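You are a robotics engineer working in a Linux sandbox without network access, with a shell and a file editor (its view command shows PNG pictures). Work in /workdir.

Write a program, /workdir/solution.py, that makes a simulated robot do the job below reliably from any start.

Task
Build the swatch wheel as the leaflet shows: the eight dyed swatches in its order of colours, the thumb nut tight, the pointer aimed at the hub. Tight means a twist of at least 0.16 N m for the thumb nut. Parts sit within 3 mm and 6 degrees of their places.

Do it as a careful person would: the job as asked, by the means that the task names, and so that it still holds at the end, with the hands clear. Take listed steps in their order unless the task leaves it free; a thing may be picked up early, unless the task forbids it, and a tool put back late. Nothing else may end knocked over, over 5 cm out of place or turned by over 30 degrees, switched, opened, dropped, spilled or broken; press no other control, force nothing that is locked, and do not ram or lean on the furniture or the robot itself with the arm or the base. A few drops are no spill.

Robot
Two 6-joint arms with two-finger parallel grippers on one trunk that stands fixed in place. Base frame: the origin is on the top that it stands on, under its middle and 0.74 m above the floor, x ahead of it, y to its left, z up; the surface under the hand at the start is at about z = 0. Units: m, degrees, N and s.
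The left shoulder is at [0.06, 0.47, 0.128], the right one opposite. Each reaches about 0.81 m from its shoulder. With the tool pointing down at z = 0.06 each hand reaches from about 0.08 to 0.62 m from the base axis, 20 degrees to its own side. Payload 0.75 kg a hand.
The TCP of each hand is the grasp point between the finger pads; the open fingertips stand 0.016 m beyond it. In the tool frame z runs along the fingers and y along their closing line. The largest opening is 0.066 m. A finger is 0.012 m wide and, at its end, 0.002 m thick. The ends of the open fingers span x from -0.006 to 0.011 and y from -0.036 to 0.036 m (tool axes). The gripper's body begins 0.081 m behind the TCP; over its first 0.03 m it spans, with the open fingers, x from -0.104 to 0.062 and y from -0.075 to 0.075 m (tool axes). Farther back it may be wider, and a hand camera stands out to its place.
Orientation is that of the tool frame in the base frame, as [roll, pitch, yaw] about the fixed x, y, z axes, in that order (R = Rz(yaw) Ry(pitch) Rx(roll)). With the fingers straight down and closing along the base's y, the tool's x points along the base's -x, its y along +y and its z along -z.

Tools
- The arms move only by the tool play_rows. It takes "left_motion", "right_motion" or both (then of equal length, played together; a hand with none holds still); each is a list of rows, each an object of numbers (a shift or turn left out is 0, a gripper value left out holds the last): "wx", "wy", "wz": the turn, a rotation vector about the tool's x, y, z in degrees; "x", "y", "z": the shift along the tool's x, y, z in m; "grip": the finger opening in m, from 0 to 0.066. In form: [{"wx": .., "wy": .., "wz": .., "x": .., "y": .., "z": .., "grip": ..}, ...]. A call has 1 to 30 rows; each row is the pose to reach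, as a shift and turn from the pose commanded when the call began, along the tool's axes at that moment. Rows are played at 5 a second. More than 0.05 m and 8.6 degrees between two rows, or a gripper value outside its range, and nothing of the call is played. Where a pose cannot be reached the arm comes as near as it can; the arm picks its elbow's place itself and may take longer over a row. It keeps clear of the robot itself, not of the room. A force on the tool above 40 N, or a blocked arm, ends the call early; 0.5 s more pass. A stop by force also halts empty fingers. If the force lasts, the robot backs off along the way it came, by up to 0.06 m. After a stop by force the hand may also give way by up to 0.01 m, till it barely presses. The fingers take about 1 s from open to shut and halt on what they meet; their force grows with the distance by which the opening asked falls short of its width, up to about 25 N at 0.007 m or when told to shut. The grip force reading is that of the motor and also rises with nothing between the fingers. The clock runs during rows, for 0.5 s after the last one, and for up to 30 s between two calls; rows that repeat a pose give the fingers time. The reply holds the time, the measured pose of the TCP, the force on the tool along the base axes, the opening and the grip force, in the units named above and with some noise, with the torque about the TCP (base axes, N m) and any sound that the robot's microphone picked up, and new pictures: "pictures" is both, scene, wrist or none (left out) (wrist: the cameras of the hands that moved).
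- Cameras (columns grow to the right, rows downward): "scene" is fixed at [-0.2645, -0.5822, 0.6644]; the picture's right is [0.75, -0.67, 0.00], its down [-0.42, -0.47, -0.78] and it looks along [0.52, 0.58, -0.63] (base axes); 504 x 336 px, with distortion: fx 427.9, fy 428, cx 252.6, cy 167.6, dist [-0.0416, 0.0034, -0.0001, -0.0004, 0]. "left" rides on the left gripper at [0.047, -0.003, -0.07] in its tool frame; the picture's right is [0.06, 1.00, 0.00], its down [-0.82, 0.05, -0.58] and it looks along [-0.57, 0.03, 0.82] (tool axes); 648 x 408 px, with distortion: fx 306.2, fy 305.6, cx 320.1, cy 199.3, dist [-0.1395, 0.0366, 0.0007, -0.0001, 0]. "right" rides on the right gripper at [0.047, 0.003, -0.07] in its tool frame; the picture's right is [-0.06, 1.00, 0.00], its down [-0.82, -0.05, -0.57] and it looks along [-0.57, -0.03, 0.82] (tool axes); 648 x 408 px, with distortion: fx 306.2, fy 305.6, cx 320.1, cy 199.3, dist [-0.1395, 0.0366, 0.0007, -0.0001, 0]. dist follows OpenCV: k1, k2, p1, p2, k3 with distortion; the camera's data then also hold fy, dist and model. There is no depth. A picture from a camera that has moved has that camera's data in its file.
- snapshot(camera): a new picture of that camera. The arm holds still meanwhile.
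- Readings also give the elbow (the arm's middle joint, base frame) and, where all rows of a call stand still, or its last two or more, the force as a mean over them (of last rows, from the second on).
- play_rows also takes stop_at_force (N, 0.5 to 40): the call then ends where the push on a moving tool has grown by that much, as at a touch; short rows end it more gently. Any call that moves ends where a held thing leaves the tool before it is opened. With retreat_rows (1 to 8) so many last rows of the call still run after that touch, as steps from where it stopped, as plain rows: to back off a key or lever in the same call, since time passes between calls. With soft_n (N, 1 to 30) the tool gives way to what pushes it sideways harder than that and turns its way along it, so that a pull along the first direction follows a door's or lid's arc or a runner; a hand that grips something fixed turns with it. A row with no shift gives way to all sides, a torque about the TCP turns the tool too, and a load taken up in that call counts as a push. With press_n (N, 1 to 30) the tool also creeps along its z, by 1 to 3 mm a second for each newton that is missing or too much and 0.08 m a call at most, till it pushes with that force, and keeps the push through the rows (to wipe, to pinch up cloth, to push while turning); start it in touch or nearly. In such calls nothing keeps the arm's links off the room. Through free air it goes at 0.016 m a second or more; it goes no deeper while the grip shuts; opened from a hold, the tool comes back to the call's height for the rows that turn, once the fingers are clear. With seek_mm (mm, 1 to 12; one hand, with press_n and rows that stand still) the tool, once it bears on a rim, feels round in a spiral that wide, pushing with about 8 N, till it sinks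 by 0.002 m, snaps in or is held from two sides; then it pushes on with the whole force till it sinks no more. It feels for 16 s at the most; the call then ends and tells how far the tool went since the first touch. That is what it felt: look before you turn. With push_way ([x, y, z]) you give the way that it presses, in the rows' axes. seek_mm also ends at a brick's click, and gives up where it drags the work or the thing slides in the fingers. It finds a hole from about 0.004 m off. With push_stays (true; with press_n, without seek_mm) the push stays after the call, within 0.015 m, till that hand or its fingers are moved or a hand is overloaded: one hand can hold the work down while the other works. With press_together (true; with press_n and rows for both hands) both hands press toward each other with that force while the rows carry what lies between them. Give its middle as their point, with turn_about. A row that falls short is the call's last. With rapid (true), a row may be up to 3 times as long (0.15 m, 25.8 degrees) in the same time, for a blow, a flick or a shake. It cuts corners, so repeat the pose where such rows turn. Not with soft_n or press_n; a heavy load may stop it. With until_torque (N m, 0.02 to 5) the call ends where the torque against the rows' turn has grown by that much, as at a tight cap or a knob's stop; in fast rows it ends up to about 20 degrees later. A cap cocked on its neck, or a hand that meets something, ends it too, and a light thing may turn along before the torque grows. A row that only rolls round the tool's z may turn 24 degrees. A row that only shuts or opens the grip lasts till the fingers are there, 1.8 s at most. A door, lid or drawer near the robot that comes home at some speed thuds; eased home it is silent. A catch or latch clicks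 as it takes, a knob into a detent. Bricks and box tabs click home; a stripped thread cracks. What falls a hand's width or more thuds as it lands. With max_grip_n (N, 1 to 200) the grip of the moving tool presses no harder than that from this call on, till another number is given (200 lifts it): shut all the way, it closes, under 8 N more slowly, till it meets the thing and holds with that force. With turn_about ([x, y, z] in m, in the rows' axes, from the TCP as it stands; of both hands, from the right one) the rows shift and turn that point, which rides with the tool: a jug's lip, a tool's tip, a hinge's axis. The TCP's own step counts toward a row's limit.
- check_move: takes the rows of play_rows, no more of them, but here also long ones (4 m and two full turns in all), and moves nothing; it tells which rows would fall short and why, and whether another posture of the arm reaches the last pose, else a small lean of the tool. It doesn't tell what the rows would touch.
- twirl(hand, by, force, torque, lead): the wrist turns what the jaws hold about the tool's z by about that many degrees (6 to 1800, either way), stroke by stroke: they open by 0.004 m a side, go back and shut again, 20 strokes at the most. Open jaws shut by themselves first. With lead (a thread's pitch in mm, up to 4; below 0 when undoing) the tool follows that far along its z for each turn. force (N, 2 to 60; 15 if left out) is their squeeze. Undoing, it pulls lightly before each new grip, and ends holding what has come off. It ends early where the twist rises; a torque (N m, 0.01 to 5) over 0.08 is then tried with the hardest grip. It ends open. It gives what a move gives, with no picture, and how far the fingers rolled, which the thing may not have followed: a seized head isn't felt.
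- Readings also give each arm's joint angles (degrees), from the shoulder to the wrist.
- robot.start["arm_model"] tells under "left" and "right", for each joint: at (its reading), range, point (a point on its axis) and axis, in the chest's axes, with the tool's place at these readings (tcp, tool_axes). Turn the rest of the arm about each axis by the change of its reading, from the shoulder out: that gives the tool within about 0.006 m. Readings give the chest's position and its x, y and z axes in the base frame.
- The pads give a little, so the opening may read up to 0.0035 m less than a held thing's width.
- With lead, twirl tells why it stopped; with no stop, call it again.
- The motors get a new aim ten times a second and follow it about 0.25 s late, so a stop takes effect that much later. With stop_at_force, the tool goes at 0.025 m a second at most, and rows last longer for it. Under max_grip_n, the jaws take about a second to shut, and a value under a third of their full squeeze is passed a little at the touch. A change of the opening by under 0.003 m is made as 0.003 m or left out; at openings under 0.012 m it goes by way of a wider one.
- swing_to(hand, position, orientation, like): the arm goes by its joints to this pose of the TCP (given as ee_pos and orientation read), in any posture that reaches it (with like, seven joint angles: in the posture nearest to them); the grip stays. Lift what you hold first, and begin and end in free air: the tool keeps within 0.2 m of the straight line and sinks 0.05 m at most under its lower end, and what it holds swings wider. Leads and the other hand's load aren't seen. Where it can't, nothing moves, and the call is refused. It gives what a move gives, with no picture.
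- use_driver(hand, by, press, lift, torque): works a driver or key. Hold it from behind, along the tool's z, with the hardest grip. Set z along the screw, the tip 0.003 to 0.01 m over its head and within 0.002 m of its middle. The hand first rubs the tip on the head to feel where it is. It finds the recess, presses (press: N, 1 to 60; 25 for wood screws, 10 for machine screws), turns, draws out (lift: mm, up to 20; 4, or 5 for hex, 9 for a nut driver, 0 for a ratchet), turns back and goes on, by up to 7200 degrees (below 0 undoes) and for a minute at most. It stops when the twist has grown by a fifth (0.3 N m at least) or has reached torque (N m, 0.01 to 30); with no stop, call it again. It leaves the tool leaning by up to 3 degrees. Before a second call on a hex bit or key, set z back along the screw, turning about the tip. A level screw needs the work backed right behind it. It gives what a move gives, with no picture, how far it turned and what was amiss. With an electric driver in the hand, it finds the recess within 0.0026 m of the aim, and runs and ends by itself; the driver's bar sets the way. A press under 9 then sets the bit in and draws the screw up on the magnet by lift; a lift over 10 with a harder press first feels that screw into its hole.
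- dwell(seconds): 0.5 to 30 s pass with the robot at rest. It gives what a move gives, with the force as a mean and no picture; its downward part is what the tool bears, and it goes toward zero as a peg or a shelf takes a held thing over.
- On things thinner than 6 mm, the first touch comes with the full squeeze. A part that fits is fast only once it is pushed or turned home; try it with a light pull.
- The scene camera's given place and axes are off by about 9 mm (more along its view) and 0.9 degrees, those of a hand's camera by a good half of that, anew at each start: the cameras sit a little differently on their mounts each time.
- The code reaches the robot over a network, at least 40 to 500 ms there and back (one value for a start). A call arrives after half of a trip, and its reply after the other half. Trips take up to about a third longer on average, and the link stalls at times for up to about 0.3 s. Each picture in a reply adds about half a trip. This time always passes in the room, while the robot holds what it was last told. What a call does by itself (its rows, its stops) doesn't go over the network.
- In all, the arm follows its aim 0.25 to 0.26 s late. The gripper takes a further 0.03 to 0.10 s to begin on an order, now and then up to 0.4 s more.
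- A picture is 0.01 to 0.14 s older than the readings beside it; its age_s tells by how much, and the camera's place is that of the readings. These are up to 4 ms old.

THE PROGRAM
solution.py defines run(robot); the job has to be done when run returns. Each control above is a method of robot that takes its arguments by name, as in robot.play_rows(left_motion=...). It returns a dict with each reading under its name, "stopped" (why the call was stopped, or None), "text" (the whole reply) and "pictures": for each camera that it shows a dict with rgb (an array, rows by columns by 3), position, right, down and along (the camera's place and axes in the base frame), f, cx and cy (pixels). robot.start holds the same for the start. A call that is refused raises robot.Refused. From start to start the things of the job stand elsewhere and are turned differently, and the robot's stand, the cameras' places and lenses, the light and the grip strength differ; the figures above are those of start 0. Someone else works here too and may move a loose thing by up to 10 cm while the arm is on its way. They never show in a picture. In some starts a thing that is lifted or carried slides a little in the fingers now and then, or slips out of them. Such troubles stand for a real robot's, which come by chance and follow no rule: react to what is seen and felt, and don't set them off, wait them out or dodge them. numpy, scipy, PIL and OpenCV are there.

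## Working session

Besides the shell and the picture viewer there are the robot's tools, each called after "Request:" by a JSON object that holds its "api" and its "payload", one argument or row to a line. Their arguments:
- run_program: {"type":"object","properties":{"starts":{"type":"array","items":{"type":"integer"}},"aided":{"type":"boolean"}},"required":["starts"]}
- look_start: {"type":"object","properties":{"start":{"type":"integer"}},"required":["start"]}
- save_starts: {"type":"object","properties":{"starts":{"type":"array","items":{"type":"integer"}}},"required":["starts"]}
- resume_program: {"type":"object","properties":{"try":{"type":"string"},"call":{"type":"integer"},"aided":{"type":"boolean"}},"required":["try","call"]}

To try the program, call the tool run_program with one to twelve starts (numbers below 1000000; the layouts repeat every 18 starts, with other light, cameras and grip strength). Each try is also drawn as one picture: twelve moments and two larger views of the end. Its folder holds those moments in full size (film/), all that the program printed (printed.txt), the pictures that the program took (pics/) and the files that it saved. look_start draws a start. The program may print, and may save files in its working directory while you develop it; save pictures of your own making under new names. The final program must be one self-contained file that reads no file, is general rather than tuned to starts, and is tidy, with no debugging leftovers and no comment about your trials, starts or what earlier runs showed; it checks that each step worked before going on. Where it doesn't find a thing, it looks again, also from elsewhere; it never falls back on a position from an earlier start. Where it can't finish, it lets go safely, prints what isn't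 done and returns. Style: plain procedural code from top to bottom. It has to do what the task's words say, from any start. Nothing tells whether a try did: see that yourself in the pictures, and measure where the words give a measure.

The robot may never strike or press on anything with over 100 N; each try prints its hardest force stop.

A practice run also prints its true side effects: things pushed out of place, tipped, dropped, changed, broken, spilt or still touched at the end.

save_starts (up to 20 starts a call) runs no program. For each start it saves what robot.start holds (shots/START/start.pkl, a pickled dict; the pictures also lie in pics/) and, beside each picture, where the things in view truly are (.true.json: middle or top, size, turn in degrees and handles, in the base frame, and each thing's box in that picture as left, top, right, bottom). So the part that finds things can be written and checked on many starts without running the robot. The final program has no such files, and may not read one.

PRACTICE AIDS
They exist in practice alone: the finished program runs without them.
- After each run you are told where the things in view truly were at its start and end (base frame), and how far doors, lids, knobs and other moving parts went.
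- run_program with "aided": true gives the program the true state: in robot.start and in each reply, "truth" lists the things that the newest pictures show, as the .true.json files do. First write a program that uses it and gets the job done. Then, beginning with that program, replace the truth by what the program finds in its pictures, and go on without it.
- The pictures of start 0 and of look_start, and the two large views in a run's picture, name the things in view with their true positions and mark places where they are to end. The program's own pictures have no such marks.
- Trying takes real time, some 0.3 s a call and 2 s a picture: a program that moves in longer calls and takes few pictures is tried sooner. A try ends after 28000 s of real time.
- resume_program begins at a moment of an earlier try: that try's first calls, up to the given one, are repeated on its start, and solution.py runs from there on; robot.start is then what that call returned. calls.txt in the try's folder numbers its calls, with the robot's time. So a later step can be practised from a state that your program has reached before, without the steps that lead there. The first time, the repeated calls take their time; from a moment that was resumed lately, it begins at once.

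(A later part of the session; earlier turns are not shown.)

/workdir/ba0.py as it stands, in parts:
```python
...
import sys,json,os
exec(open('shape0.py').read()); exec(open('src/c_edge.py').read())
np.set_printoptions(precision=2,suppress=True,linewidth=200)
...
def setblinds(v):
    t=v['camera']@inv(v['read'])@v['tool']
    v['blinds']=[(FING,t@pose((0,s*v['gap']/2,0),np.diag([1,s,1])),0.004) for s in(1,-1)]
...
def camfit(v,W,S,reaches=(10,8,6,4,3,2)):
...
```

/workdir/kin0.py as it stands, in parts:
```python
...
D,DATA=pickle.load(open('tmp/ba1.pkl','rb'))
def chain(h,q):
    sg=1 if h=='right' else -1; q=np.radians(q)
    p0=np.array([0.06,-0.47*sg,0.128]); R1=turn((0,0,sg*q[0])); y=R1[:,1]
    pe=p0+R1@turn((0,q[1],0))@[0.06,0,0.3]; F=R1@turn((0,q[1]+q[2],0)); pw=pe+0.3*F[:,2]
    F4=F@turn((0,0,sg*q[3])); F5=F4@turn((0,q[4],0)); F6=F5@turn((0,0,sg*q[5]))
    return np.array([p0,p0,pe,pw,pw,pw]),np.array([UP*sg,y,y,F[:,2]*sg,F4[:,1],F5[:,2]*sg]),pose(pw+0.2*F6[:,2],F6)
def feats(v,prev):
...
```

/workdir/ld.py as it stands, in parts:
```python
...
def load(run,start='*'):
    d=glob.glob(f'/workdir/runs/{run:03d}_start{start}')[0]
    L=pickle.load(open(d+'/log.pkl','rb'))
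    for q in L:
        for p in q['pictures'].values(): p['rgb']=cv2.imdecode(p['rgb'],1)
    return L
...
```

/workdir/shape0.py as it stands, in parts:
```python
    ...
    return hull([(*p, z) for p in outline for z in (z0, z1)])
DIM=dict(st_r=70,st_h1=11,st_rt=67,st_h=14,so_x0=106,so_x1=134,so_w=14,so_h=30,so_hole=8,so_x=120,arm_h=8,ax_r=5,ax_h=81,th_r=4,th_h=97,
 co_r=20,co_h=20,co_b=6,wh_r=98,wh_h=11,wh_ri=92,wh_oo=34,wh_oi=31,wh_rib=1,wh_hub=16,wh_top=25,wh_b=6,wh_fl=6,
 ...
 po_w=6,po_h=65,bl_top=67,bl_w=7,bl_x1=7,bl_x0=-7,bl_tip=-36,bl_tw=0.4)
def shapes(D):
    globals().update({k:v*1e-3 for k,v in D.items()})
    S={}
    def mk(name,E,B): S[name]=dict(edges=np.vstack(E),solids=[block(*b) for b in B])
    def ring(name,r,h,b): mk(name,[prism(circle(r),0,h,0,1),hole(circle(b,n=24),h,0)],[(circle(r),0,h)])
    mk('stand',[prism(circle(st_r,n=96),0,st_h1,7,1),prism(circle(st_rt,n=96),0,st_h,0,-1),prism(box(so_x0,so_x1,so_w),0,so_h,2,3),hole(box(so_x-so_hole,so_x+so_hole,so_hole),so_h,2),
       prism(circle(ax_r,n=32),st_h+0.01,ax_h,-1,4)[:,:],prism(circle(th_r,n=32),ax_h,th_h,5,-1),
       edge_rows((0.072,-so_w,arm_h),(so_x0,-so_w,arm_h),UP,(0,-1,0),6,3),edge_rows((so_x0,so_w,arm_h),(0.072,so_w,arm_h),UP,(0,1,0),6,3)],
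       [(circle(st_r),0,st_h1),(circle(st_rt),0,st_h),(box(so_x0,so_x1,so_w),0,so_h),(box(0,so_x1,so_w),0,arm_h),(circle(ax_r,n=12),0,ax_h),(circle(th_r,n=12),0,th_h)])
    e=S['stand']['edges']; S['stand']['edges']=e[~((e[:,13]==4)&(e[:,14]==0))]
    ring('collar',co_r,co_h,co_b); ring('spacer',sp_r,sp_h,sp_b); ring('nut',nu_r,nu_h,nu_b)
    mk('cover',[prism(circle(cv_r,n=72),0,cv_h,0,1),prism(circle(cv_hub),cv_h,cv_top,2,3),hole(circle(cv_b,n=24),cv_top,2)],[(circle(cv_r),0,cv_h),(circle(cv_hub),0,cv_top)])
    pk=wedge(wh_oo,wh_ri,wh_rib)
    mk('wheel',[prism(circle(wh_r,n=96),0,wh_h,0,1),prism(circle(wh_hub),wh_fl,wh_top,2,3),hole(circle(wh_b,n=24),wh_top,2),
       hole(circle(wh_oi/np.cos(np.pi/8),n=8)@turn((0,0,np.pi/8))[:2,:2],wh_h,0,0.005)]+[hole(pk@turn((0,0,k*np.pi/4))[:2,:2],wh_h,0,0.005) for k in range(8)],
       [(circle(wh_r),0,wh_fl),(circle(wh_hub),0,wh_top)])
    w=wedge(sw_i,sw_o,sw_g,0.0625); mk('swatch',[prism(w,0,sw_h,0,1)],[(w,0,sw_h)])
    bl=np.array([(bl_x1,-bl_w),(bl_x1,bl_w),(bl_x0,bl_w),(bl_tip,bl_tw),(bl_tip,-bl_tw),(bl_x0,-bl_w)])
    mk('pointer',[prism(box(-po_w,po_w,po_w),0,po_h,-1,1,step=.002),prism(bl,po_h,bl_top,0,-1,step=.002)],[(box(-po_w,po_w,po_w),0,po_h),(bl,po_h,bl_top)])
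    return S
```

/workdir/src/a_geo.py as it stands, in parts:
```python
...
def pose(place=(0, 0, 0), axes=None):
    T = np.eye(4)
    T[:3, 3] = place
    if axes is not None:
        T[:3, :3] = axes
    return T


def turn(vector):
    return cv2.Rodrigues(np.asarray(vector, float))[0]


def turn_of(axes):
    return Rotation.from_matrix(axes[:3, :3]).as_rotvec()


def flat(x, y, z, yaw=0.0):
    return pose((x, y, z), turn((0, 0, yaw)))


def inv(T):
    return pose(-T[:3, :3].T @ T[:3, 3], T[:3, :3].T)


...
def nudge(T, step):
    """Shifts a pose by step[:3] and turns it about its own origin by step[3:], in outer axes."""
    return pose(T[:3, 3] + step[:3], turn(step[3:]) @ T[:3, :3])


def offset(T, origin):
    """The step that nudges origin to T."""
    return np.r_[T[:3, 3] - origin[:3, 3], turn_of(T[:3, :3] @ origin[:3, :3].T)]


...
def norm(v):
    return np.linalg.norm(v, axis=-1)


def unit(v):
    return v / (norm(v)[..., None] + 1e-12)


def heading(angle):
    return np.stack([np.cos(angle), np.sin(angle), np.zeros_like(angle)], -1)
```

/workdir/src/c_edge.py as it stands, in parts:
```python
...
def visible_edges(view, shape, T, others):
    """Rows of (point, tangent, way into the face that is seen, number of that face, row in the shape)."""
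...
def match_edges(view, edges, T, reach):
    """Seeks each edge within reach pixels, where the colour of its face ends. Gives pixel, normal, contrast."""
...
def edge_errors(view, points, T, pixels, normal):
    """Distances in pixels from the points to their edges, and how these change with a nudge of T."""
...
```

View /workdir/tmp/a.png

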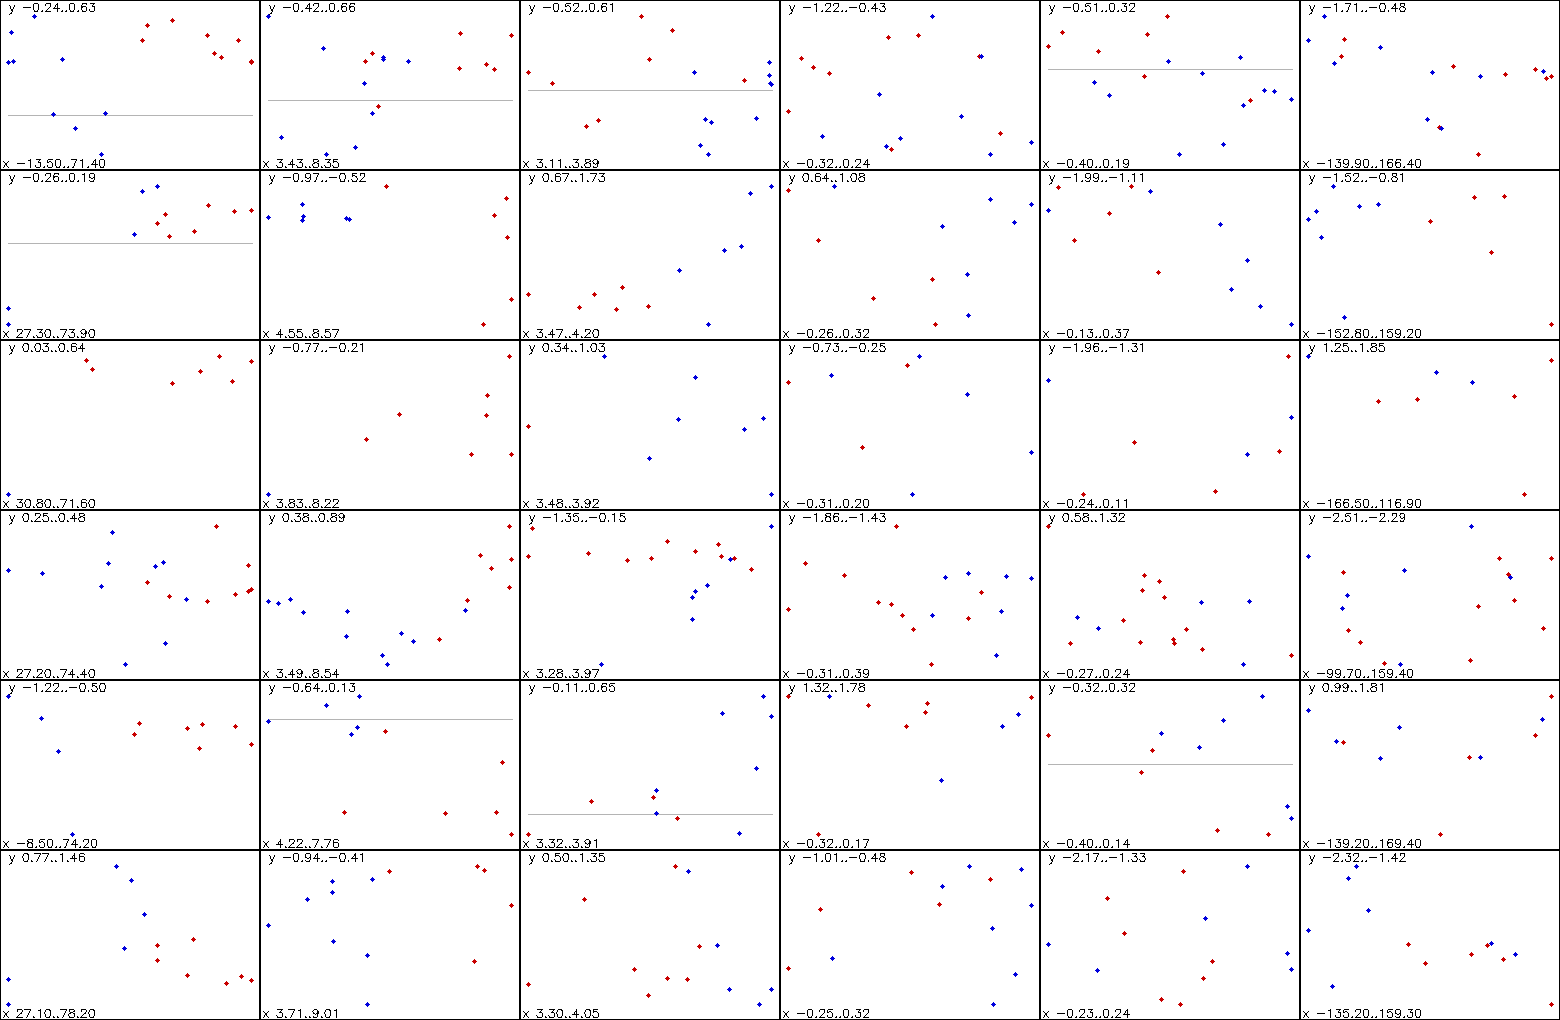

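```bash
cd /workdir; cat > kin2.py <<'E'
exec(open("kin0.py").read().rsplit("if __name__",1)[0])
FD,M,NOM=pickle.load(open('tmp/fing.pkl','rb'))
def feats2(v,prev):
    f=feats(v,prev); P,A,T=chain(v['hand'],v['q']); c=v['read'][:3,3]; J=f['off']/.03
    cols=[]
    for j,(u,w) in zip((1,2,3,4,5),((A[0],None),(unit(P[2]-P[1]),None),(A[2],None),(A[3],None),(A[4],None))):
        for a in (u,np.cross(u,A[j])): cols.append(np.r_[np.cross(a,c-P[j]),a]*.003)
        for a in (u,np.cross(u,A[j]),A[j]): cols.append(np.r_[a,0,0,0]*.001)
    f['geo']=np.array(cols).T; f['grav']=f['grav']*np.array([0,.05,.05,.5,.5,.5]); f['dir']=f['dir']*.4; f['gain']*=.25; f['sin']*=.3; f['sin2']*=.2
    tau=(f['grav']*f['off']).sum(0); f['play']=J*np.tanh(tau/1e-5)*.002
    return f
S=shapes(D)
def fit(U,F,use,skip=None,floor=(3e-4,.001)):
    Y=np.array([offset(v['camera'],v['read']) for v in U]); X=np.array([np.hstack([f[k] for k in use]) for f in F])
    Ls=np.array([np.linalg.cholesky(np.linalg.inv(np.linalg.inv(v['H'])*0.5+np.diag([floor[0]]*3+[floor[1]]*3)**2)).T for v in U])
    LX=Ls@X; LY=(Ls@Y[...,None])[...,0]; w=np.ones(len(U))
    for it in range(6):
        if skip is not None: w[skip]=0
        A=(LX*w[:,None,None]).reshape(-1,X.shape[2]); x=np.linalg.solve(A.T@A+np.eye(A.shape[1]),A.T@(LY*w[:,None]).ravel()); w=1/np.sqrt(1+((LX@x-LY)**2).mean(1)/3)
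    return x,X@x,Y
if len(sys.argv)>1:
  for a,(W,V) in enumerate(DATA[1:]):
    for b,h in enumerate(('left','right')):
        U=[v for v in V if v['hand']==h]; F=[feats2(v,v['q']) for v in U]
        x,P,Y=fit(U,F,['off','mount','grav','base','length'])
        for v,p in zip(U,P):
            v['tool']=v['read']@inv(M[a*2+b]); v['camera']=nudge(v['read'],p); v['soft']=cv2.GaussianBlur(v['rgb'].astype('f4'),(0,0),0.7); setblinds(v); camfit(v,W,S,(6,4,3,2,2)); del v['soft']
  pickle.dump(DATA,open('tmp/ba0.pkl','wb')); sys.exit()
base=['off','mount']
for use in([],['grav'],['base'],['base','length'],['base','grav'],['base','length','grav'],['base','length','grav','dir'],['base','length','grav','play'],['base','length','grav','gain'],['base','length','grav','sin'],['base','length','grav','sin2'],['base','length','grav','geo'],['base','length','grav','geo','gain','sin','sin2','play']):
    E=[]
    for a,(W,V) in enumerate(DATA[1:]):
        for h in('left','right'):
            U=[v for v in V if v['hand']==h]; F=[feats2(v,u['q']) for v,u in zip(U[1:],U)]; U=U[1:]
            for i in range(len(U)):
                x,P,Y=fit(U,F,base+use,i); e=Y[i]-P[i]; e[:3]+=np.cross(e[3:],U[i]['read'][:3,2]*0.2); E.append(e)
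            if use==['base','length','grav']: print('     off',x[:6]*.03*57.3,'base',x[12:18]*([5]*3+[.57]*3),'len',x[18:20]*3,'grav',x[21:25])
    print(use,np.median(np.abs(E),0)*1.48*([1e3]*3+[57.3]*3),np.percentile(np.abs(E),90,axis=0)*([1e3]*3+[57.3]*3))
E
python3 - <<'E'
s=open('shape0.py').read()
import re
a=s.index('DIM=dict'); b=s.index('def shapes')
s=s[:a]+"DIM=dict(st_r=70,st_h1=12,st_rt=66,st_h=16,so_x0=102,so_x1=134,so_w=16,so_h=26,so_hole=8.4,so_x=118,arm_h=12,ax_r=5,ax_h=81,th_r=3,th_h=97,co_r=20,co_h=20,co_b=5.3,wh_r=98,wh_h=12,wh_ri=91,wh_oo=35,wh_oi=31,wh_rib=1,wh_hub=16,wh_top=25,wh_b=5.5,wh_fl=7,sw_i=36,sw_o=90,sw_g=2.1,sw_h=18,cv_r=43,cv_h=5,cv_hub=18,cv_top=18,cv_b=5.4,sp_r=11,sp_h=10,sp_b=5.4,nu_r=15.7,nu_h=17,nu_b=4.4,po_w=7,po_h=65,bl_top=67,bl_w=7,bl_x1=7,bl_x0=-12,bl_tip=-36,bl_tw=0.3)\n"+s[b:]
open('shape0.py','w').write(s)
E
python3 kin2.py 1; python3 ba1.py | tail -2; python3 kin2.py
```

```text
2 {'stand': 0.13, 'collar': 0.18, 'swatch': 0.17, 'cover': 0.21, 'spacer': 0.21, 'nut': 0.25, 'wheel': 0.35, 'pointer': 0.21}
{'st_r': 70.01, 'st_h1': 11.74, 'st_rt': 66.06, 'st_h': 15.83, 'so_x0': 102.26, 'so_x1': 133.9, 'so_w': 15.88, 'so_h': 25.54, 'so_hole': 8.53, 'so_x': 118.0, 'arm_h': 11.59, 'ax_r': 4.94, 'ax_h': 81.0, 'th_r': 3.0, 'th_h': 96.76, 'co_r': 19.99, 'co_h': 19.63, 'co_b': 5.23, 'wh_r': 97.93, 'wh_h': 11.83, 'wh_ri': 90.88, 'wh_oo': 34.85, 'wh_oi': 31.16, 'wh_rib': 0.98, 'wh_hub': 15.77, 'wh_top': 25.01, 'wh_b': 5.5, 'wh_fl': 6.82, 'sw_i': 35.87, 'sw_o': 89.69, 'sw_g': 2.31, 'sw_h': 17.06, 'cv_r': 42.89, 'cv_h': 4.65, 'cv_hub': 17.7, 'cv_top': 17.19, 'cv_b': 5.41, 'sp_r': 10.96, 'sp_h': 9.05, 'sp_b': 5.35, 'nu_r': 15.66, 'nu_h': 16.29, 'nu_b': 4.43, 'po_w': 6.99, 'po_h': 65.0, 'bl_top': 66.44, 'bl_w': 7.04, 'bl_x1': 6.91, 'bl_x0':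 -12.06, 'bl_tip': -34.98, 'bl_tw': 0.39}
[] [0.43 0.62 0.93 0.14 0.17 0.08] [1.25 1.13 1.2  0.42 0.29 0.21]
['grav'] [0.5  0.58 0.49 0.16 0.16 0.08] [1.09 1.05 0.96 0.41 0.28 0.18]
['base'] [0.22 0.23 0.28 0.05 0.07 0.05] [0.41 0.43 0.5  0.36 0.18 0.13]
['base', 'length'] [0.17 0.21 0.27 0.05 0.08 0.05] [0.42 0.42 0.49 0.35 0.18 0.13]
['base', 'grav'] [0.21 0.22 0.29 0.06 0.07 0.05] [0.38 0.41 0.47 0.29 0.19 0.14]
     off [ 0.18  0.34  0.13 -0.71 -0.29 -0.93] base [-0.37 -0.35  2.29  0.04 -0.47 -0.02] len [-0.3  0.6] grav [ 0.34  0.81 -0.01 -0.04]
     off [-0.19  0.43 -0.02  0.98 -1.13 -1.14] base [-3.15 -1.37 -1.19  0.25 -0.22 -0.02] len [ 0.63 -0.56] grav [-0.18 -0.01  0.07 -0.21]
     off [ 0.18 -0.07 -0.06 -0.53 -1.42  1.13] base [-4.08  0.21  1.29 -0.26 -0.07 -0.02] len [0.77 0.27] grav [0.47 0.89 0.61 0.27]
     off [ 0.41  0.55  0.05 -1.33  0.66 -2.11] base [ 1.91 -0.03  0.13  0.09 -0.47  0.05] len [-0.    0.55] grav [-0.01 -0.07 -0.04  0.02]
     off [-0.34 -0.46 -0.2   1.41 -0.02  1.25] base [ 0.01  1.31  1.74 -0.12  0.34  0.04] len [0.65 0.08] grav [ 0.39  1.17  0.56 -0.06]
     off [ 0.37 -0.34 -0.11 -0.85 -1.51 -2.26] base [-6.25 -0.1  -1.15 -0.21  0.4   0.04] len [ 0.12 -0.06] grav [ 0.07 -0.77 -0.02 -0.11]
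['base', 'length', 'grav'] [0.18 0.21 0.29 0.06 0.07 0.05] [0.43 0.39 0.49 0.29 0.19 0.14]
['base', 'length', 'grav', 'dir'] [0.23 0.2  0.26 0.06 0.07 0.05] [0.44 0.4  0.5  0.31 0.2  0.13]
['base', 'length', 'grav', 'play'] [0.18 0.2  0.29 0.06 0.07 0.05] [0.45 0.38 0.49 0.29 0.19 0.14]
['base', 'length', 'grav', 'gain'] [0.23 0.19 0.29 0.06 0.07 0.05] [0.4  0.38 0.52 0.29 0.19 0.11]
['base', 'length', 'grav', 'sin'] [0.23 0.21 0.29 0.05 0.07 0.05] [0.39 0.39 0.54 0.29 0.19 0.11]
['base', 'length', 'grav', 'sin2'] [0.24 0.22 0.29 0.06 0.06 0.05] [0.37 0.36 0.49 0.31 0.2  0.12]
['base', 'length', 'grav', 'geo'] [0.24 0.2  0.27 0.06 0.06 0.05] [0.39 0.41 0.59 0.3  0.21 0.12]
['base', 'length', 'grav', 'geo', 'gain', 'sin', 'sin2', 'play'] [0.24 0.24 0.28 0.06 0.07 0.06] [0.45 0.38 0.59 0.31 0.2  0.12]
```

```bash
cd /workdir
cat > src/b_shapes.py <<'E'
# ---------------------------------------------------------------- the kit

TABLE, BOARD = 0.0, 0.009
POCKET_RADIUS, SOCKET_RADIUS, AXLE_TOP = 0.063, 0.118, 0.097
# Pockets counter-clockwise from the pointer, as the leaflet shows from above, in the order of its steps 4 and 5.
POCKET = {'green': 5, 'yellow': 6, 'orange': 7, 'red': 0, 'pink': 1, 'purple': 2, 'blue': 3, 'teal': 4}
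# Height of each part's underside over that of the stand, once it is in its place.
SEAT = {'collar': 0.016, 'wheel': 0.036, 'swatch': 0.043, 'cover': 0.061, 'spacer': 0.079, 'nut': 0.089,
        'pointer': 0.004}
PARTS = ['stand', 'collar', 'wheel', *POCKET, 'cover', 'spacer', 'nut', 'pointer']


def kind_of(name):
    return 'swatch' if name in POCKET else name


def circle(radius, corners=48, phase=0.0):
    return heading(phase + np.arange(corners) * 2 * np.pi / corners)[:, :2] * radius


def box(x0, x1, half):
    return np.array([(x0, -half), (x1, -half), (x1, half), (x0, half)])


def wedge(inner, outer, margin):
    """An eighth of a disc with a flat inner end, its sides set in by the margin."""
    corner = inner * np.tan(np.pi / 8) - margin / np.cos(np.pi / 8)
    end = np.pi / 8 - np.arcsin(margin / outer)
    return np.r_[[(inner, -corner)], heading(np.linspace(-end, end, 9))[:, :2] * outer, [(inner, corner)]]


def edge(a, b, left, right, faces, smooth=False, step=0.003):
    """Rows of (point, tangent, normals and numbers of the faces left and right, seen only as a contour)."""
    a, b = np.asarray(a, float), np.asarray(b, float)
    count = max(1, round(float(norm(b - a)) / step))
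    points = a + (b - a) * ((np.arange(count) + 0.5) / count)[:, None]
    return np.c_[points, np.tile(np.r_[unit(b - a), left, right, faces, smooth], (count, 1))]


def prism(outline, z0, z1, top, side, step=0.003):
    """The edges of an upright prism; a face numbered -1 is not sought."""
    ahead = np.roll(outline, -1, 0)
    out = np.cross(np.c_[unit(ahead - outline), np.zeros(len(outline))], UP)
    rows = []
    for i, (a, b) in enumerate(zip(outline, ahead)):
        rows.append(edge((*a, z1), (*b, z1), UP, out[i], (top, side), step=step))
        if side >= 0:
            rows.append(edge((*a, z0), (*a, z1), out[i - 1], out[i], (side, side), out[i] @ out[i - 1] > 0.95, step))
            rows.append(edge((*b, z0), (*a, z0), -UP, out[i], (side, side), step=step))
    return np.vstack(rows)


def recess(outline, z, top, step=0.003):
    return prism(outline[::-1], z, z, top, -1, step)


def hull(points):
    return np.unique(ConvexHull(points).equations.round(7), axis=0)


def shape_of(edges, blocks):
    """A shape: its edges, and upright blocks (outline, bottom, top) that fill it."""
    corners = [np.array([(*p, z) for p in outline for z in (z0, z1)]) for outline, z0, z1 in blocks]
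    every = np.vstack(corners)
    return {'edges': np.vstack(edges), 'solids': [hull(c) for c in corners], 'corners': every,
            'radius': norm(every[:, :2]).max(), 'height': every[:, 2].max()}


def ring(radius, height, bore):
    return shape_of([prism(circle(radius), 0, height, 0, 1), recess(circle(bore, 24), height, 0)],
                    [(circle(radius, 24), 0, height)])


def kit():
    socket = box(0.1022, 0.1339, 0.0159)
    axle = prism(circle(0.005, 32), 0.026, 0.081, -1, 4)
    pockets = [wedge(0.0349, 0.0909, 0.001) @ turn((0, 0, k * np.pi / 4))[:2, :2] for k in range(8)]
    swatch = wedge(0.0359, 0.0897, 0.0023) - (POCKET_RADIUS, 0)
    post = box(-0.007, 0.007, 0.007)
    blade = np.array([(7, -7), (7, 7), (-12, 7), (-35, 0.4), (-35, -0.4), (-12, -7)]) * 0.001
    return {
        'stand': shape_of(
            [prism(circle(0.070, 96), 0, 0.0118, 7, 1), prism(circle(0.066, 96), 0, 0.0159, 0, -1),
             prism(socket, 0, 0.0256, 2, 3), recess(box(0.1095, 0.1265, 0.0085), 0.0256, 2), axle[axle[:, 14] > 0],
             edge((0.072, -0.0159, 0.0117), (0.102, -0.0159, 0.0117), UP, (0, -1, 0), (6, 3)),
             edge((0.102, 0.0159, 0.0117), (0.072, 0.0159, 0.0117), UP, (0, 1, 0), (6, 3))],
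            [(circle(0.070), 0, 0.0118), (circle(0.066, 24), 0, 0.0159), (socket, 0, 0.0256),
             (box(0, 0.1339, 0.0159), 0, 0.0117), (circle(0.005, 8), 0, AXLE_TOP)]),
        'collar': ring(0.020, 0.0197, 0.0053),
        'wheel': shape_of(
            [prism(circle(0.098, 96), 0, 0.0118, 0, 1), prism(circle(0.0158), 0.0068, 0.025, 2, 3),
             recess(circle(0.0055, 24), 0.025, 2), recess(circle(0.0337, 8, np.pi / 8), 0.0118, 0, 0.005),
             *[recess(pocket, 0.0118, 0, 0.005) for pocket in pockets]],
            [(circle(0.098), 0, 0.0118), (circle(0.0158, 16), 0, 0.025)]),
        'swatch': shape_of([prism(swatch, 0, 0.0172, 0, 1)], [(swatch, 0, 0.0172)]),
        'cover': shape_of(
            [prism(circle(0.0429, 72), 0, 0.0047, 0, 1), prism(circle(0.0177), 0.0047, 0.0173, 2, 3),
             recess(circle(0.0054, 24), 0.0173, 2)],
            [(circle(0.0429, 24), 0, 0.0047), (circle(0.0177, 24), 0, 0.0173)]),
        'spacer': ring(0.011, 0.0092, 0.0054),
        'nut': ring(0.0157, 0.0164, 0.0044),
        'pointer': shape_of([prism(post, 0, 0.065, -1, 1, 0.002), prism(blade, 0.065, 0.0665, 0, -1, 0.002)],
                            [(post, 0, 0.065), (blade, 0.065, 0.0665)]),
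    }


def finger(side):
    """The finger on one side of the tool, with its inner face at y = 0."""
    tip = np.array([(-1.05, 0, 15.65), (8.93, 0, 15.65), (8.93, 1.62, 15.65), (-1.05, 1.62, 15.65)])
    root = np.array([(-12.05, 3.02, -15), (15.04, 3.02, -15), (15.04, 15.11, -15), (-12.05, 15.11, -15)])
    bulge = np.array([(x, y, z) for x in (-15, 30) for y in (4, 40) for z in (-42, -70)])
    tip, root, bulge = (part[::side] * (0.001, 0.001 * side, 0.001) for part in (tip, root, bulge))
    out = [unit(np.cross(tip[(i + 1) % 4] - tip[i], tip[i] - root[i])) for i in range(4)]
    edges = [edge(tip[i], tip[(i + 1) % 4], UP, out[i], (0, 0), True, 0.001) for i in range(4)]
    edges += [edge(root[i], tip[i], out[i - 1], out[i], (0, 0), True, 0.002) for i in range(4)]
    return {'edges': np.vstack(edges), 'solids': [hull(np.r_[tip, tip + 2.7 * (root - tip)]), hull(bulge)]}


SHAPE = kit()
FINGER = {side: finger(side) for side in (1, -1)}


E
cat >> src/c_edge.py <<'E'
def fit(view, shape, guess, doubt, others=(), reaches=(10, 7, 5, 3, 2)):
    """Moves a shape from a guess, known to within doubt (a sigma for each part of a nudge), onto its edges.

    Gives its pose, the share of its edges in sight that were found, their count, and what they tell of the pose.
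    """
    T, prior = guess, np.diag(np.asarray(doubt, float) ** -2)
    for reach in reaches:
        edges = visible_edges(view, shape, T, others)
        if len(edges) < 12:
            return {'pose': T, 'share': 0.0, 'count': 0, 'weight': np.zeros((6, 6))}
        pixels, normal, contrast = match_edges(view, edges, T, reach)
        trust = np.clip((contrast - 4) / 20, 0, 1) * np.where(edges[:, 2] < 1e-4, 0.4, 1)
        for _ in range(3):
            error, slope = edge_errors(view, edges[:, :3], T, pixels, normal)
            weighed = slope.T * trust / (1 + (4 * error / reach) ** 2)
            T = nudge(T, -np.linalg.solve(weighed @ slope + prior, weighed @ error + prior @ offset(T, guess)))
    found = (np.abs(error) < 1.2) & (contrast > 6)
    return {'pose': T, 'share': found.mean(), 'count': len(edges), 'weight': weighed @ slope}


E
cat > src/d_arm.py <<'E'
# ---------------------------------------------------------------- the arms

HANDS = ('left', 'right')
OPEN = 0.066
UPPER_ARM, FOREARM, HAND = np.array([0.06, 0.0, 0.3]), 0.3, 0.2
JOINT_LOW = np.array([-100, -95, 24, -100, 15, -170]) * DEG
JOINT_HIGH = np.array([100, 66, 165, 100, 122, 170]) * DEG
# How far a joint stays behind its aim through friction, and how far it sags under the arm's weight.
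FRICTION = np.array([0.22, 0.38, 0.42, 0.17, 0.12, 0.28]) * DEG
SAG_SHOULDER, SAG_ELBOW = 2.0 * DEG, 0.5 * DEG


def read_pose(reply, hand):
    axes = Rotation.from_euler('xyz', reply[hand + '_orientation'], degrees=True).as_matrix()
    return pose(reply[hand + '_ee_pos'], axes)


def linkage(arm, q):
    """The tool's pose at these joint angles, and a point and the axis of each joint."""
    waist = turn((0, 0, q[0]))
    elbow = arm['shoulder'] + waist @ turn((0, q[1], 0)) @ UPPER_ARM
    fore = waist @ turn((0, q[1] + q[2], 0))
    wrist = elbow + FOREARM * fore[:, 2]
    rolled = fore @ turn((0, 0, q[3]))
    axes = rolled @ turn((0, q[4], 0)) @ turn((0, 0, q[5]))
    return (pose(wrist + HAND * axes[:, 2], axes),
            np.array([arm['shoulder'], arm['shoulder'], elbow, wrist, wrist, wrist]),
            np.array([UP, waist[:, 1], waist[:, 1], fore[:, 2], rolled[:, 1], axes[:, 2]]))


def jacobian(arm, q, point):
    _, points, axes = linkage(arm, q)
    return np.c_[np.cross(axes, point - points), axes].T


def joints_of(arm, T):
    """Joint angles, elbow up, for a pose as the motors read it; beyond the arm's reach the elbow is straight."""
    wrist = T[:3, 3] - HAND * T[:3, 2] - arm['shoulder']
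    upper, span = norm(UPPER_ARM), norm(wrist)
    waist = np.arctan2(wrist[1], wrist[0])
    rise = np.arctan2(norm(wrist[:2]), wrist[2]) - np.arccos(
        np.clip((upper ** 2 + span ** 2 - FOREARM ** 2) / (2 * upper * span), -1, 1))
    fore = rise + np.arccos(np.clip((span ** 2 - upper ** 2 - FOREARM ** 2) / (2 * upper * FOREARM), -1, 1))
    M = (turn((0, 0, waist)) @ turn((0, fore, 0))).T @ T[:3, :3]
    shoulder = rise - np.arctan2(UPPER_ARM[0], UPPER_ARM[2])
    return np.array([waist, shoulder, fore - shoulder, np.arctan2(M[1, 2], M[0, 2]),
                     np.arccos(np.clip(M[2, 2], -1, 1)), np.arctan2(M[2, 1], -M[2, 0])])


def footing(arm):
    """Carries poses of the arm as drawn to where its foot truly stands."""
    return nudge(pose(arm['shoulder']), arm['error'][6:12]) @ pose(-arm['shoulder'])


def true_pose(arm, q):
    return footing(arm) @ linkage(arm, q + arm['error'][:6])[0]


def joints_for(arm, T):
    """What the joints read when the tool is truly at T."""
    return joints_of(arm, inv(footing(arm)) @ T) - arm['error'][:6]


def slack(q):
    """How far the joints are from their nearest end; below 0 where they cannot be."""
    return min((q - JOINT_LOW).min(), (JOINT_HIGH - q).min())


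def tool(arm):
    return true_pose(arm, arm['q'])


def sag(arm, q):
    reach = norm((linkage(arm, q)[1][3] - arm['shoulder'])[:2])
    return np.array([0, SAG_SHOULDER * reach, SAG_ELBOW, 0, 0, 0])


def take_in(job, reply):
    job['reply'] = reply
    for hand in HANDS:
        arm = job[hand]
        arm['q'], arm['gap'] = joints_of(arm, read_pose(reply, hand)), reply[hand + '_finger_gap']
    return reply


def play(job, arm, aims, grip=None, **options):
    """Plays joint aims as rows; tells whether all were played."""
    for first in range(0, len(aims), 30):
        rows, back = [], inv(linkage(arm, arm['aim'])[0])
        for aim in aims[first:first + 30]:
            step = back @ linkage(arm, aim)[0]
            rows.append(dict(zip(('x', 'y', 'z', 'wx', 'wy', 'wz'), map(float, np.r_[step[:3, 3], turn_of(step) / DEG]))))
            if grip is not None:
                rows[-1]['grip'] = float(np.clip(grip, 0, OPEN))
        reply = take_in(job, job['robot'].play_rows(**{arm['hand'] + '_motion': rows}, **options))
        if reply['stopped'] or 'out of reach' in reply['text']:
            arm['aim'], arm['aim known'] = arm['q'] - sag(arm, arm['q']), False
            return False
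        arm['aim'] = aim
    return True


def follow(job, arm, path, speed=0.04, grip=None, **options):
    """Leads the joints through a path of angles, at most speed metres a row, aiming ahead of sag and friction."""
    aims, aim, q = [], arm['aim'], arm['q']
    for goal in path:
        way = np.sign(goal - q) * (np.abs(goal - q) > 0.02 * DEG)
        end = goal - sag(arm, goal) + way * arm['friction']
        start = q - sag(arm, q) + way * arm['friction']
        for count in range(1, 200):
            rows = [start + (end - start) * (i + 1) / count for i in range(count)]
            poses = [linkage(arm, row)[0] for row in [aim] + rows]
            steps = np.array([offset(a, b) for a, b in zip(poses[1:], poses)])
            if (norm(steps[:, :3]).max() < 0.048 and norm(steps[:, 3:]).max() < 8.4 * DEG
                    and norm(true_pose(arm, goal)[:3, 3] - true_pose(arm, q)[:3, 3]) <= speed * count):
                break
        aims, aim, q = aims + rows, end, goal
    return play(job, arm, aims + [aim], grip, **options)


def slide(job, arm, goal, speed=0.02, grip=None, **options):
    """Takes the tool along a straight line."""
    start = tool(arm)
    step = offset(goal, start)
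    count = int(np.ceil(max(norm(step[:3]) / speed, norm(step[3:]) / (7 * DEG)) + 1e-6))
    path = [joints_for(arm, nudge(start, step * (i + 1) / count)) for i in range(count)]
    return follow(job, arm, path, 0.045, grip, **options)


def trim(job, arm, goal, point=(0, 0, 0), across=0.0003, height=0.001, tilt=0.8 * DEG):
    """Brings a point of the tool to where it is with the tool at goal.

    The large joints stick and jump, so the wrist makes the last small steps across and the shoulder those in height.
    """
    want = goal @ pose(point)
    scale = np.array([across, across, height, tilt, tilt, 0.4 * DEG])
    for attempt in range(9):
        now = tool(arm) @ pose(point)
        error = offset(want, now) / scale
        if np.abs(error).max() < 1 or attempt == 8:
            return np.abs(error).max() < 2
        J = jacobian(arm, arm['q'], now[:3, 3]) / scale[:, None]
        for free in ([3, 4, 5], [1, 3, 4, 5], [0, 1, 3, 4, 5], [0, 1, 2, 3, 4, 5]):
            step = np.zeros(6)
            step[free] = np.linalg.lstsq(J[:, free], error, rcond=None)[0]
            if np.abs(J @ step - error).max() < 0.8:
                break
        step[np.abs(J * step).max(0) < 0.4] = 0
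        before = arm['q']
        follow(job, arm, [before + step])
        moved = (arm['q'] - before) * np.sign(step)
        arm['friction'] = np.clip(arm['friction'] + 0.5 * (np.abs(step) - moved), 0.3 * FRICTION, 2 * FRICTION)


def set_grip(job, arm, opening, **options):
    play(job, arm, [arm['aim']] * 2, opening, **options)


def swing(job, arm, q):
    """Takes the arm to joint angles by the robot's own way, after which its aim is known exactly."""
    aim = q - sag(arm, q)
    T = linkage(arm, aim)[0]
    mirror = np.array([-1, 1, 1, -1, 1, -1]) if arm['hand'] == 'left' else 1
    take_in(job, job['robot'].swing_to(
        hand=arm['hand'], position=T[:3, 3].tolist(), like=np.insert(aim * mirror / DEG, 2, 0).tolist(),
        orientation=Rotation.from_matrix(T[:3, :3]).as_euler('xyz', degrees=True).tolist()))
    arm['aim'], arm['aim known'] = aim, True


def camera_pose(picture):
    axes = np.c_[picture['right'], picture['down'], picture['along']]
    return pose(picture['position'], Rotation.from_matrix(axes).as_matrix())


def aim_view(arm, view):
    """Sets a view's camera and the fingers that block it from what is known of the arm."""
    view['tool'] = true_pose(arm, view['q'])
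    view['camera'] = view['tool'] @ nudge(arm['mount'], arm['error'][12:])
    view['blinds'] = [(FINGER[side], view['tool'] @ pose((0, side * view['gap'] / 2, 0)), 0.0012) for side in FINGER]
    return view


def look(job, arm):
    reply = take_in(job, job['robot'].snapshot(camera=arm['hand']))
    view = dict(reply['pictures'][arm['hand']], hand=arm['hand'], q=arm['q'], gap=arm['gap'])
    view['dist'] = np.asarray(view['dist'], float)
    view['soft'] = cv2.GaussianBlur(view['rgb'].astype(np.float32), (0, 0), 0.7)
    return aim_view(arm, view)


def begin(robot):
    start = robot.start
    job = {'robot': robot, 'at': {}, 'placed': []}
    for hand in HANDS:
        job[hand] = {'hand': hand, 'error': np.zeros(18), 'friction': FRICTION.copy(), 'holds': None,
                     'shoulder': np.add(start['chest position'], start['arm_model'][hand]['point'][1]),
                     'mount': inv(read_pose(start, hand)) @ camera_pose(start['pictures'][hand])}
    take_in(job, start)
    return job


E
cat > dev.py <<'E'
import pickle, time, traceback, sys, os
class Tap:
    def __init__(s, r):
        s.r=r; s.Refused=r.Refused; s.start=r.start; s.log=[]; s.n=0; s.rec('start',{},r.start); s.truth={}; s.tr(r.start)
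    def tr(s,q):
        for t in q.get('truth') or []: s.truth[t['name'].replace(' swatch','').replace('wheel stand','stand').replace('pointer post','pointer').split()[-1]]=t
    def rec(s,name,kw,r):
        q=dict(r); q['call']=(name,kw); q['pictures']={c:dict(p,rgb=cv2.imencode('.png',p['rgb'])[1]) for c,p in (r.get('pictures') or {}).items()}; s.log.append(q)
    def __getattr__(s,name):
        def f(**kw):
            s.n+=1
            try: r=getattr(s.r,name)(**kw)
            except s.Refused as e:
                s.log.append(dict(call=(name,kw),refused=str(e),pictures={})); note('REFUSED',name,e); raise
            s.rec(name,kw,r); s.tr(r)
            extra=[l for l in r['text'].split('\n') if not l.startswith(('left_','right_','chest ','time:','pictures','left joints allow','right joints allow','truth'))]
            if extra or r.get('stopped'): note('  TEXT',name,r.get('stopped'),' | '.join(extra)[:500])
            return r
        return f
TAP=None; OUT=[]
def note(*a):
    with np.printoptions(precision=2,suppress=True,linewidth=200):
        OUT.append(f"[{TAP.n} {TAP.log[-1].get('time',0):.0f}s] "+' '.join(f'{x:.2f}' if isinstance(x,float) else str(x) for x in a))
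def mm(v): return np.asarray(v)*([1e3]*3+[57.3]*3)[:len(v)]
def truth_pose(name):
    t=TAP.truth[name]; a=t['yaw']*DEG; c=np.array(t['centre'])+heading(a)*{'stand':-0.032,'pointer':0.0145}.get(name,0)
    return flat(c[0],c[1],c[2]-t['size'][2]/2,a)
def say_truth(name):
    t=TAP.truth.get(name); note('   truth',name,t and (t['centre'],t['yaw'],t['tilt'],t['foot_top_z']),t and {k:v for k,v in t.items() if k not in('name','centre','size','yaw','tilt','foot_top_z','box')} or '')
def checkpoint(job,tag):
    pickle.dump({k:v for k,v in job.items() if k!='robot'},open(f'ck_{tag}.pkl','wb')); note('CHECKPOINT',tag,'call',TAP.n)
def restore(robot,path):
    job=pickle.load(open(path,'rb')); job['robot']=robot; take_in(job,robot.start); return job
def dev_run(robot,body):
    global TAP
    TAP=Tap(robot); OUT.clear(); t0=time.time(); c0=time.process_time()
    try: body(TAP)
    except Exception: note(traceback.format_exc()); print(traceback.format_exc()[-700:])
    finally:
        note('real',time.time()-t0,'cpu',time.process_time()-c0)
        pickle.dump(TAP.log,open('log.pkl','wb')); open('notes.txt','w').write('\n'.join(OUT)+'\n')
E
cat > build.sh <<'E'
#!/bin/bash
cd /workdir
if [ -z "$1" ]; then cat src/*.py > solution.py; else cat src/*.py dev.py "$1" > solution.py; fi
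python3 -m py_compile solution.py
E
chmod +x build.sh
python3 - <<'E'
from ld import *
import glob
for f in sorted(glob.glob('src/*.py')): exec(open(f).read())
np.set_printoptions(precision=3,suppress=True,linewidth=200)
X=[];Y=[];Dr=[]
for s in range(3):
    L=load(5,s)
    class R: start=L[0]
    job=begin(R)
    for h in HANDS:
        Q=[q for q in L if q['tag']=='cal' and h in q['pictures']]
        c=np.array([joints_of(job[h],pose(*q['cmd'][h])) for q in Q]); p=np.array([joints_of(job[h],read_pose(q,h)) for q in Q])
        m=np.array([-1,1,1,-1,1,-1]) if h=='left' else 1
        if s==0: print('ik-read',(p*m/DEG-np.array([np.delete(q[h+'_joint angles'],2) for q in Q])).mean(0))
        r=np.array([norm((linkage(job[h],x)[1][3]-job[h]['shoulder'])[:2]) for x in p])[1:]; d=np.sign(np.diff(c,axis=0)); y=(p-c)[1:]/DEG
        print(s,h,[np.linalg.lstsq(np.c_[r if j==1 else r*0+1,-d[:,j]],y[:,j],rcond=None)[0] for j in range(6)])
        X.append(r);Y.append(y);Dr.append(d)
r=np.concatenate(X);y=np.vstack(Y);d=np.vstack(Dr)
for j in range(6):
    A=np.c_[r*0+1,r,-d[:,j],-d[:,j]*(r-.4)]; x=np.linalg.lstsq(A,y[:,j],rcond=None)[0]; print(j,x,(A@x-y[:,j]).std())
E
```

```text
ik-read [ 0.026 -0.106  0.046 -0.017  0.026  0.086]
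0 left [array([-0.055,  0.145]), array([1.924, 0.464]), array([0.599, 0.457]), array([0.013, 0.123]), array([-0.103,  0.143]), array([-0.021,  0.262])]
ik-read [ 0.004 -0.144  0.115  0.011  0.033  0.03 ]
0 right [array([0.025, 0.278]), array([1.979, 0.503]), array([0.616, 0.483]), array([-0.037,  0.155]), array([-0.   , -0.028]), array([-0.071,  0.341])]
1 left [array([-0.047,  0.284]), array([1.956, 0.368]), array([0.465, 0.418]), array([0.054, 0.165]), array([-0.008,  0.109]), array([-0.035,  0.282])]
1 right [array([0.012, 0.231]), array([2.169, 0.555]), array([0.53 , 0.467]), array([0.046, 0.171]), array([-0.007,  0.099]), array([-0.022,  0.266])]
2 left [array([-0.039,  0.197]), array([1.952, 0.479]), array([0.58 , 0.421]), array([0.091, 0.142]), array([-0.066,  0.107]), array([0.012, 0.329])]
2 right [array([0.015, 0.191]), array([2.133, 0.486]), array([0.488, 0.395]), array([0.018, 0.159]), array([0.103, 0.04 ]), array([-0.005,  0.305])]
0 [-0.004 -0.027  0.222 -0.273] 0.09795810778650106
1 [-0.256  2.915  0.532  1.545] 0.12722295368992603
2 [ 0.558 -0.008  0.442 -0.111] 0.19135205296003324
3 [ 0.096 -0.161  0.147  0.04 ] 0.14641716165458826
4 [-0.152  0.324  0.081 -0.513] 0.18369395558671384
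5 [-0.064  0.107  0.298  0.2  ] 0.17425111961963394
```

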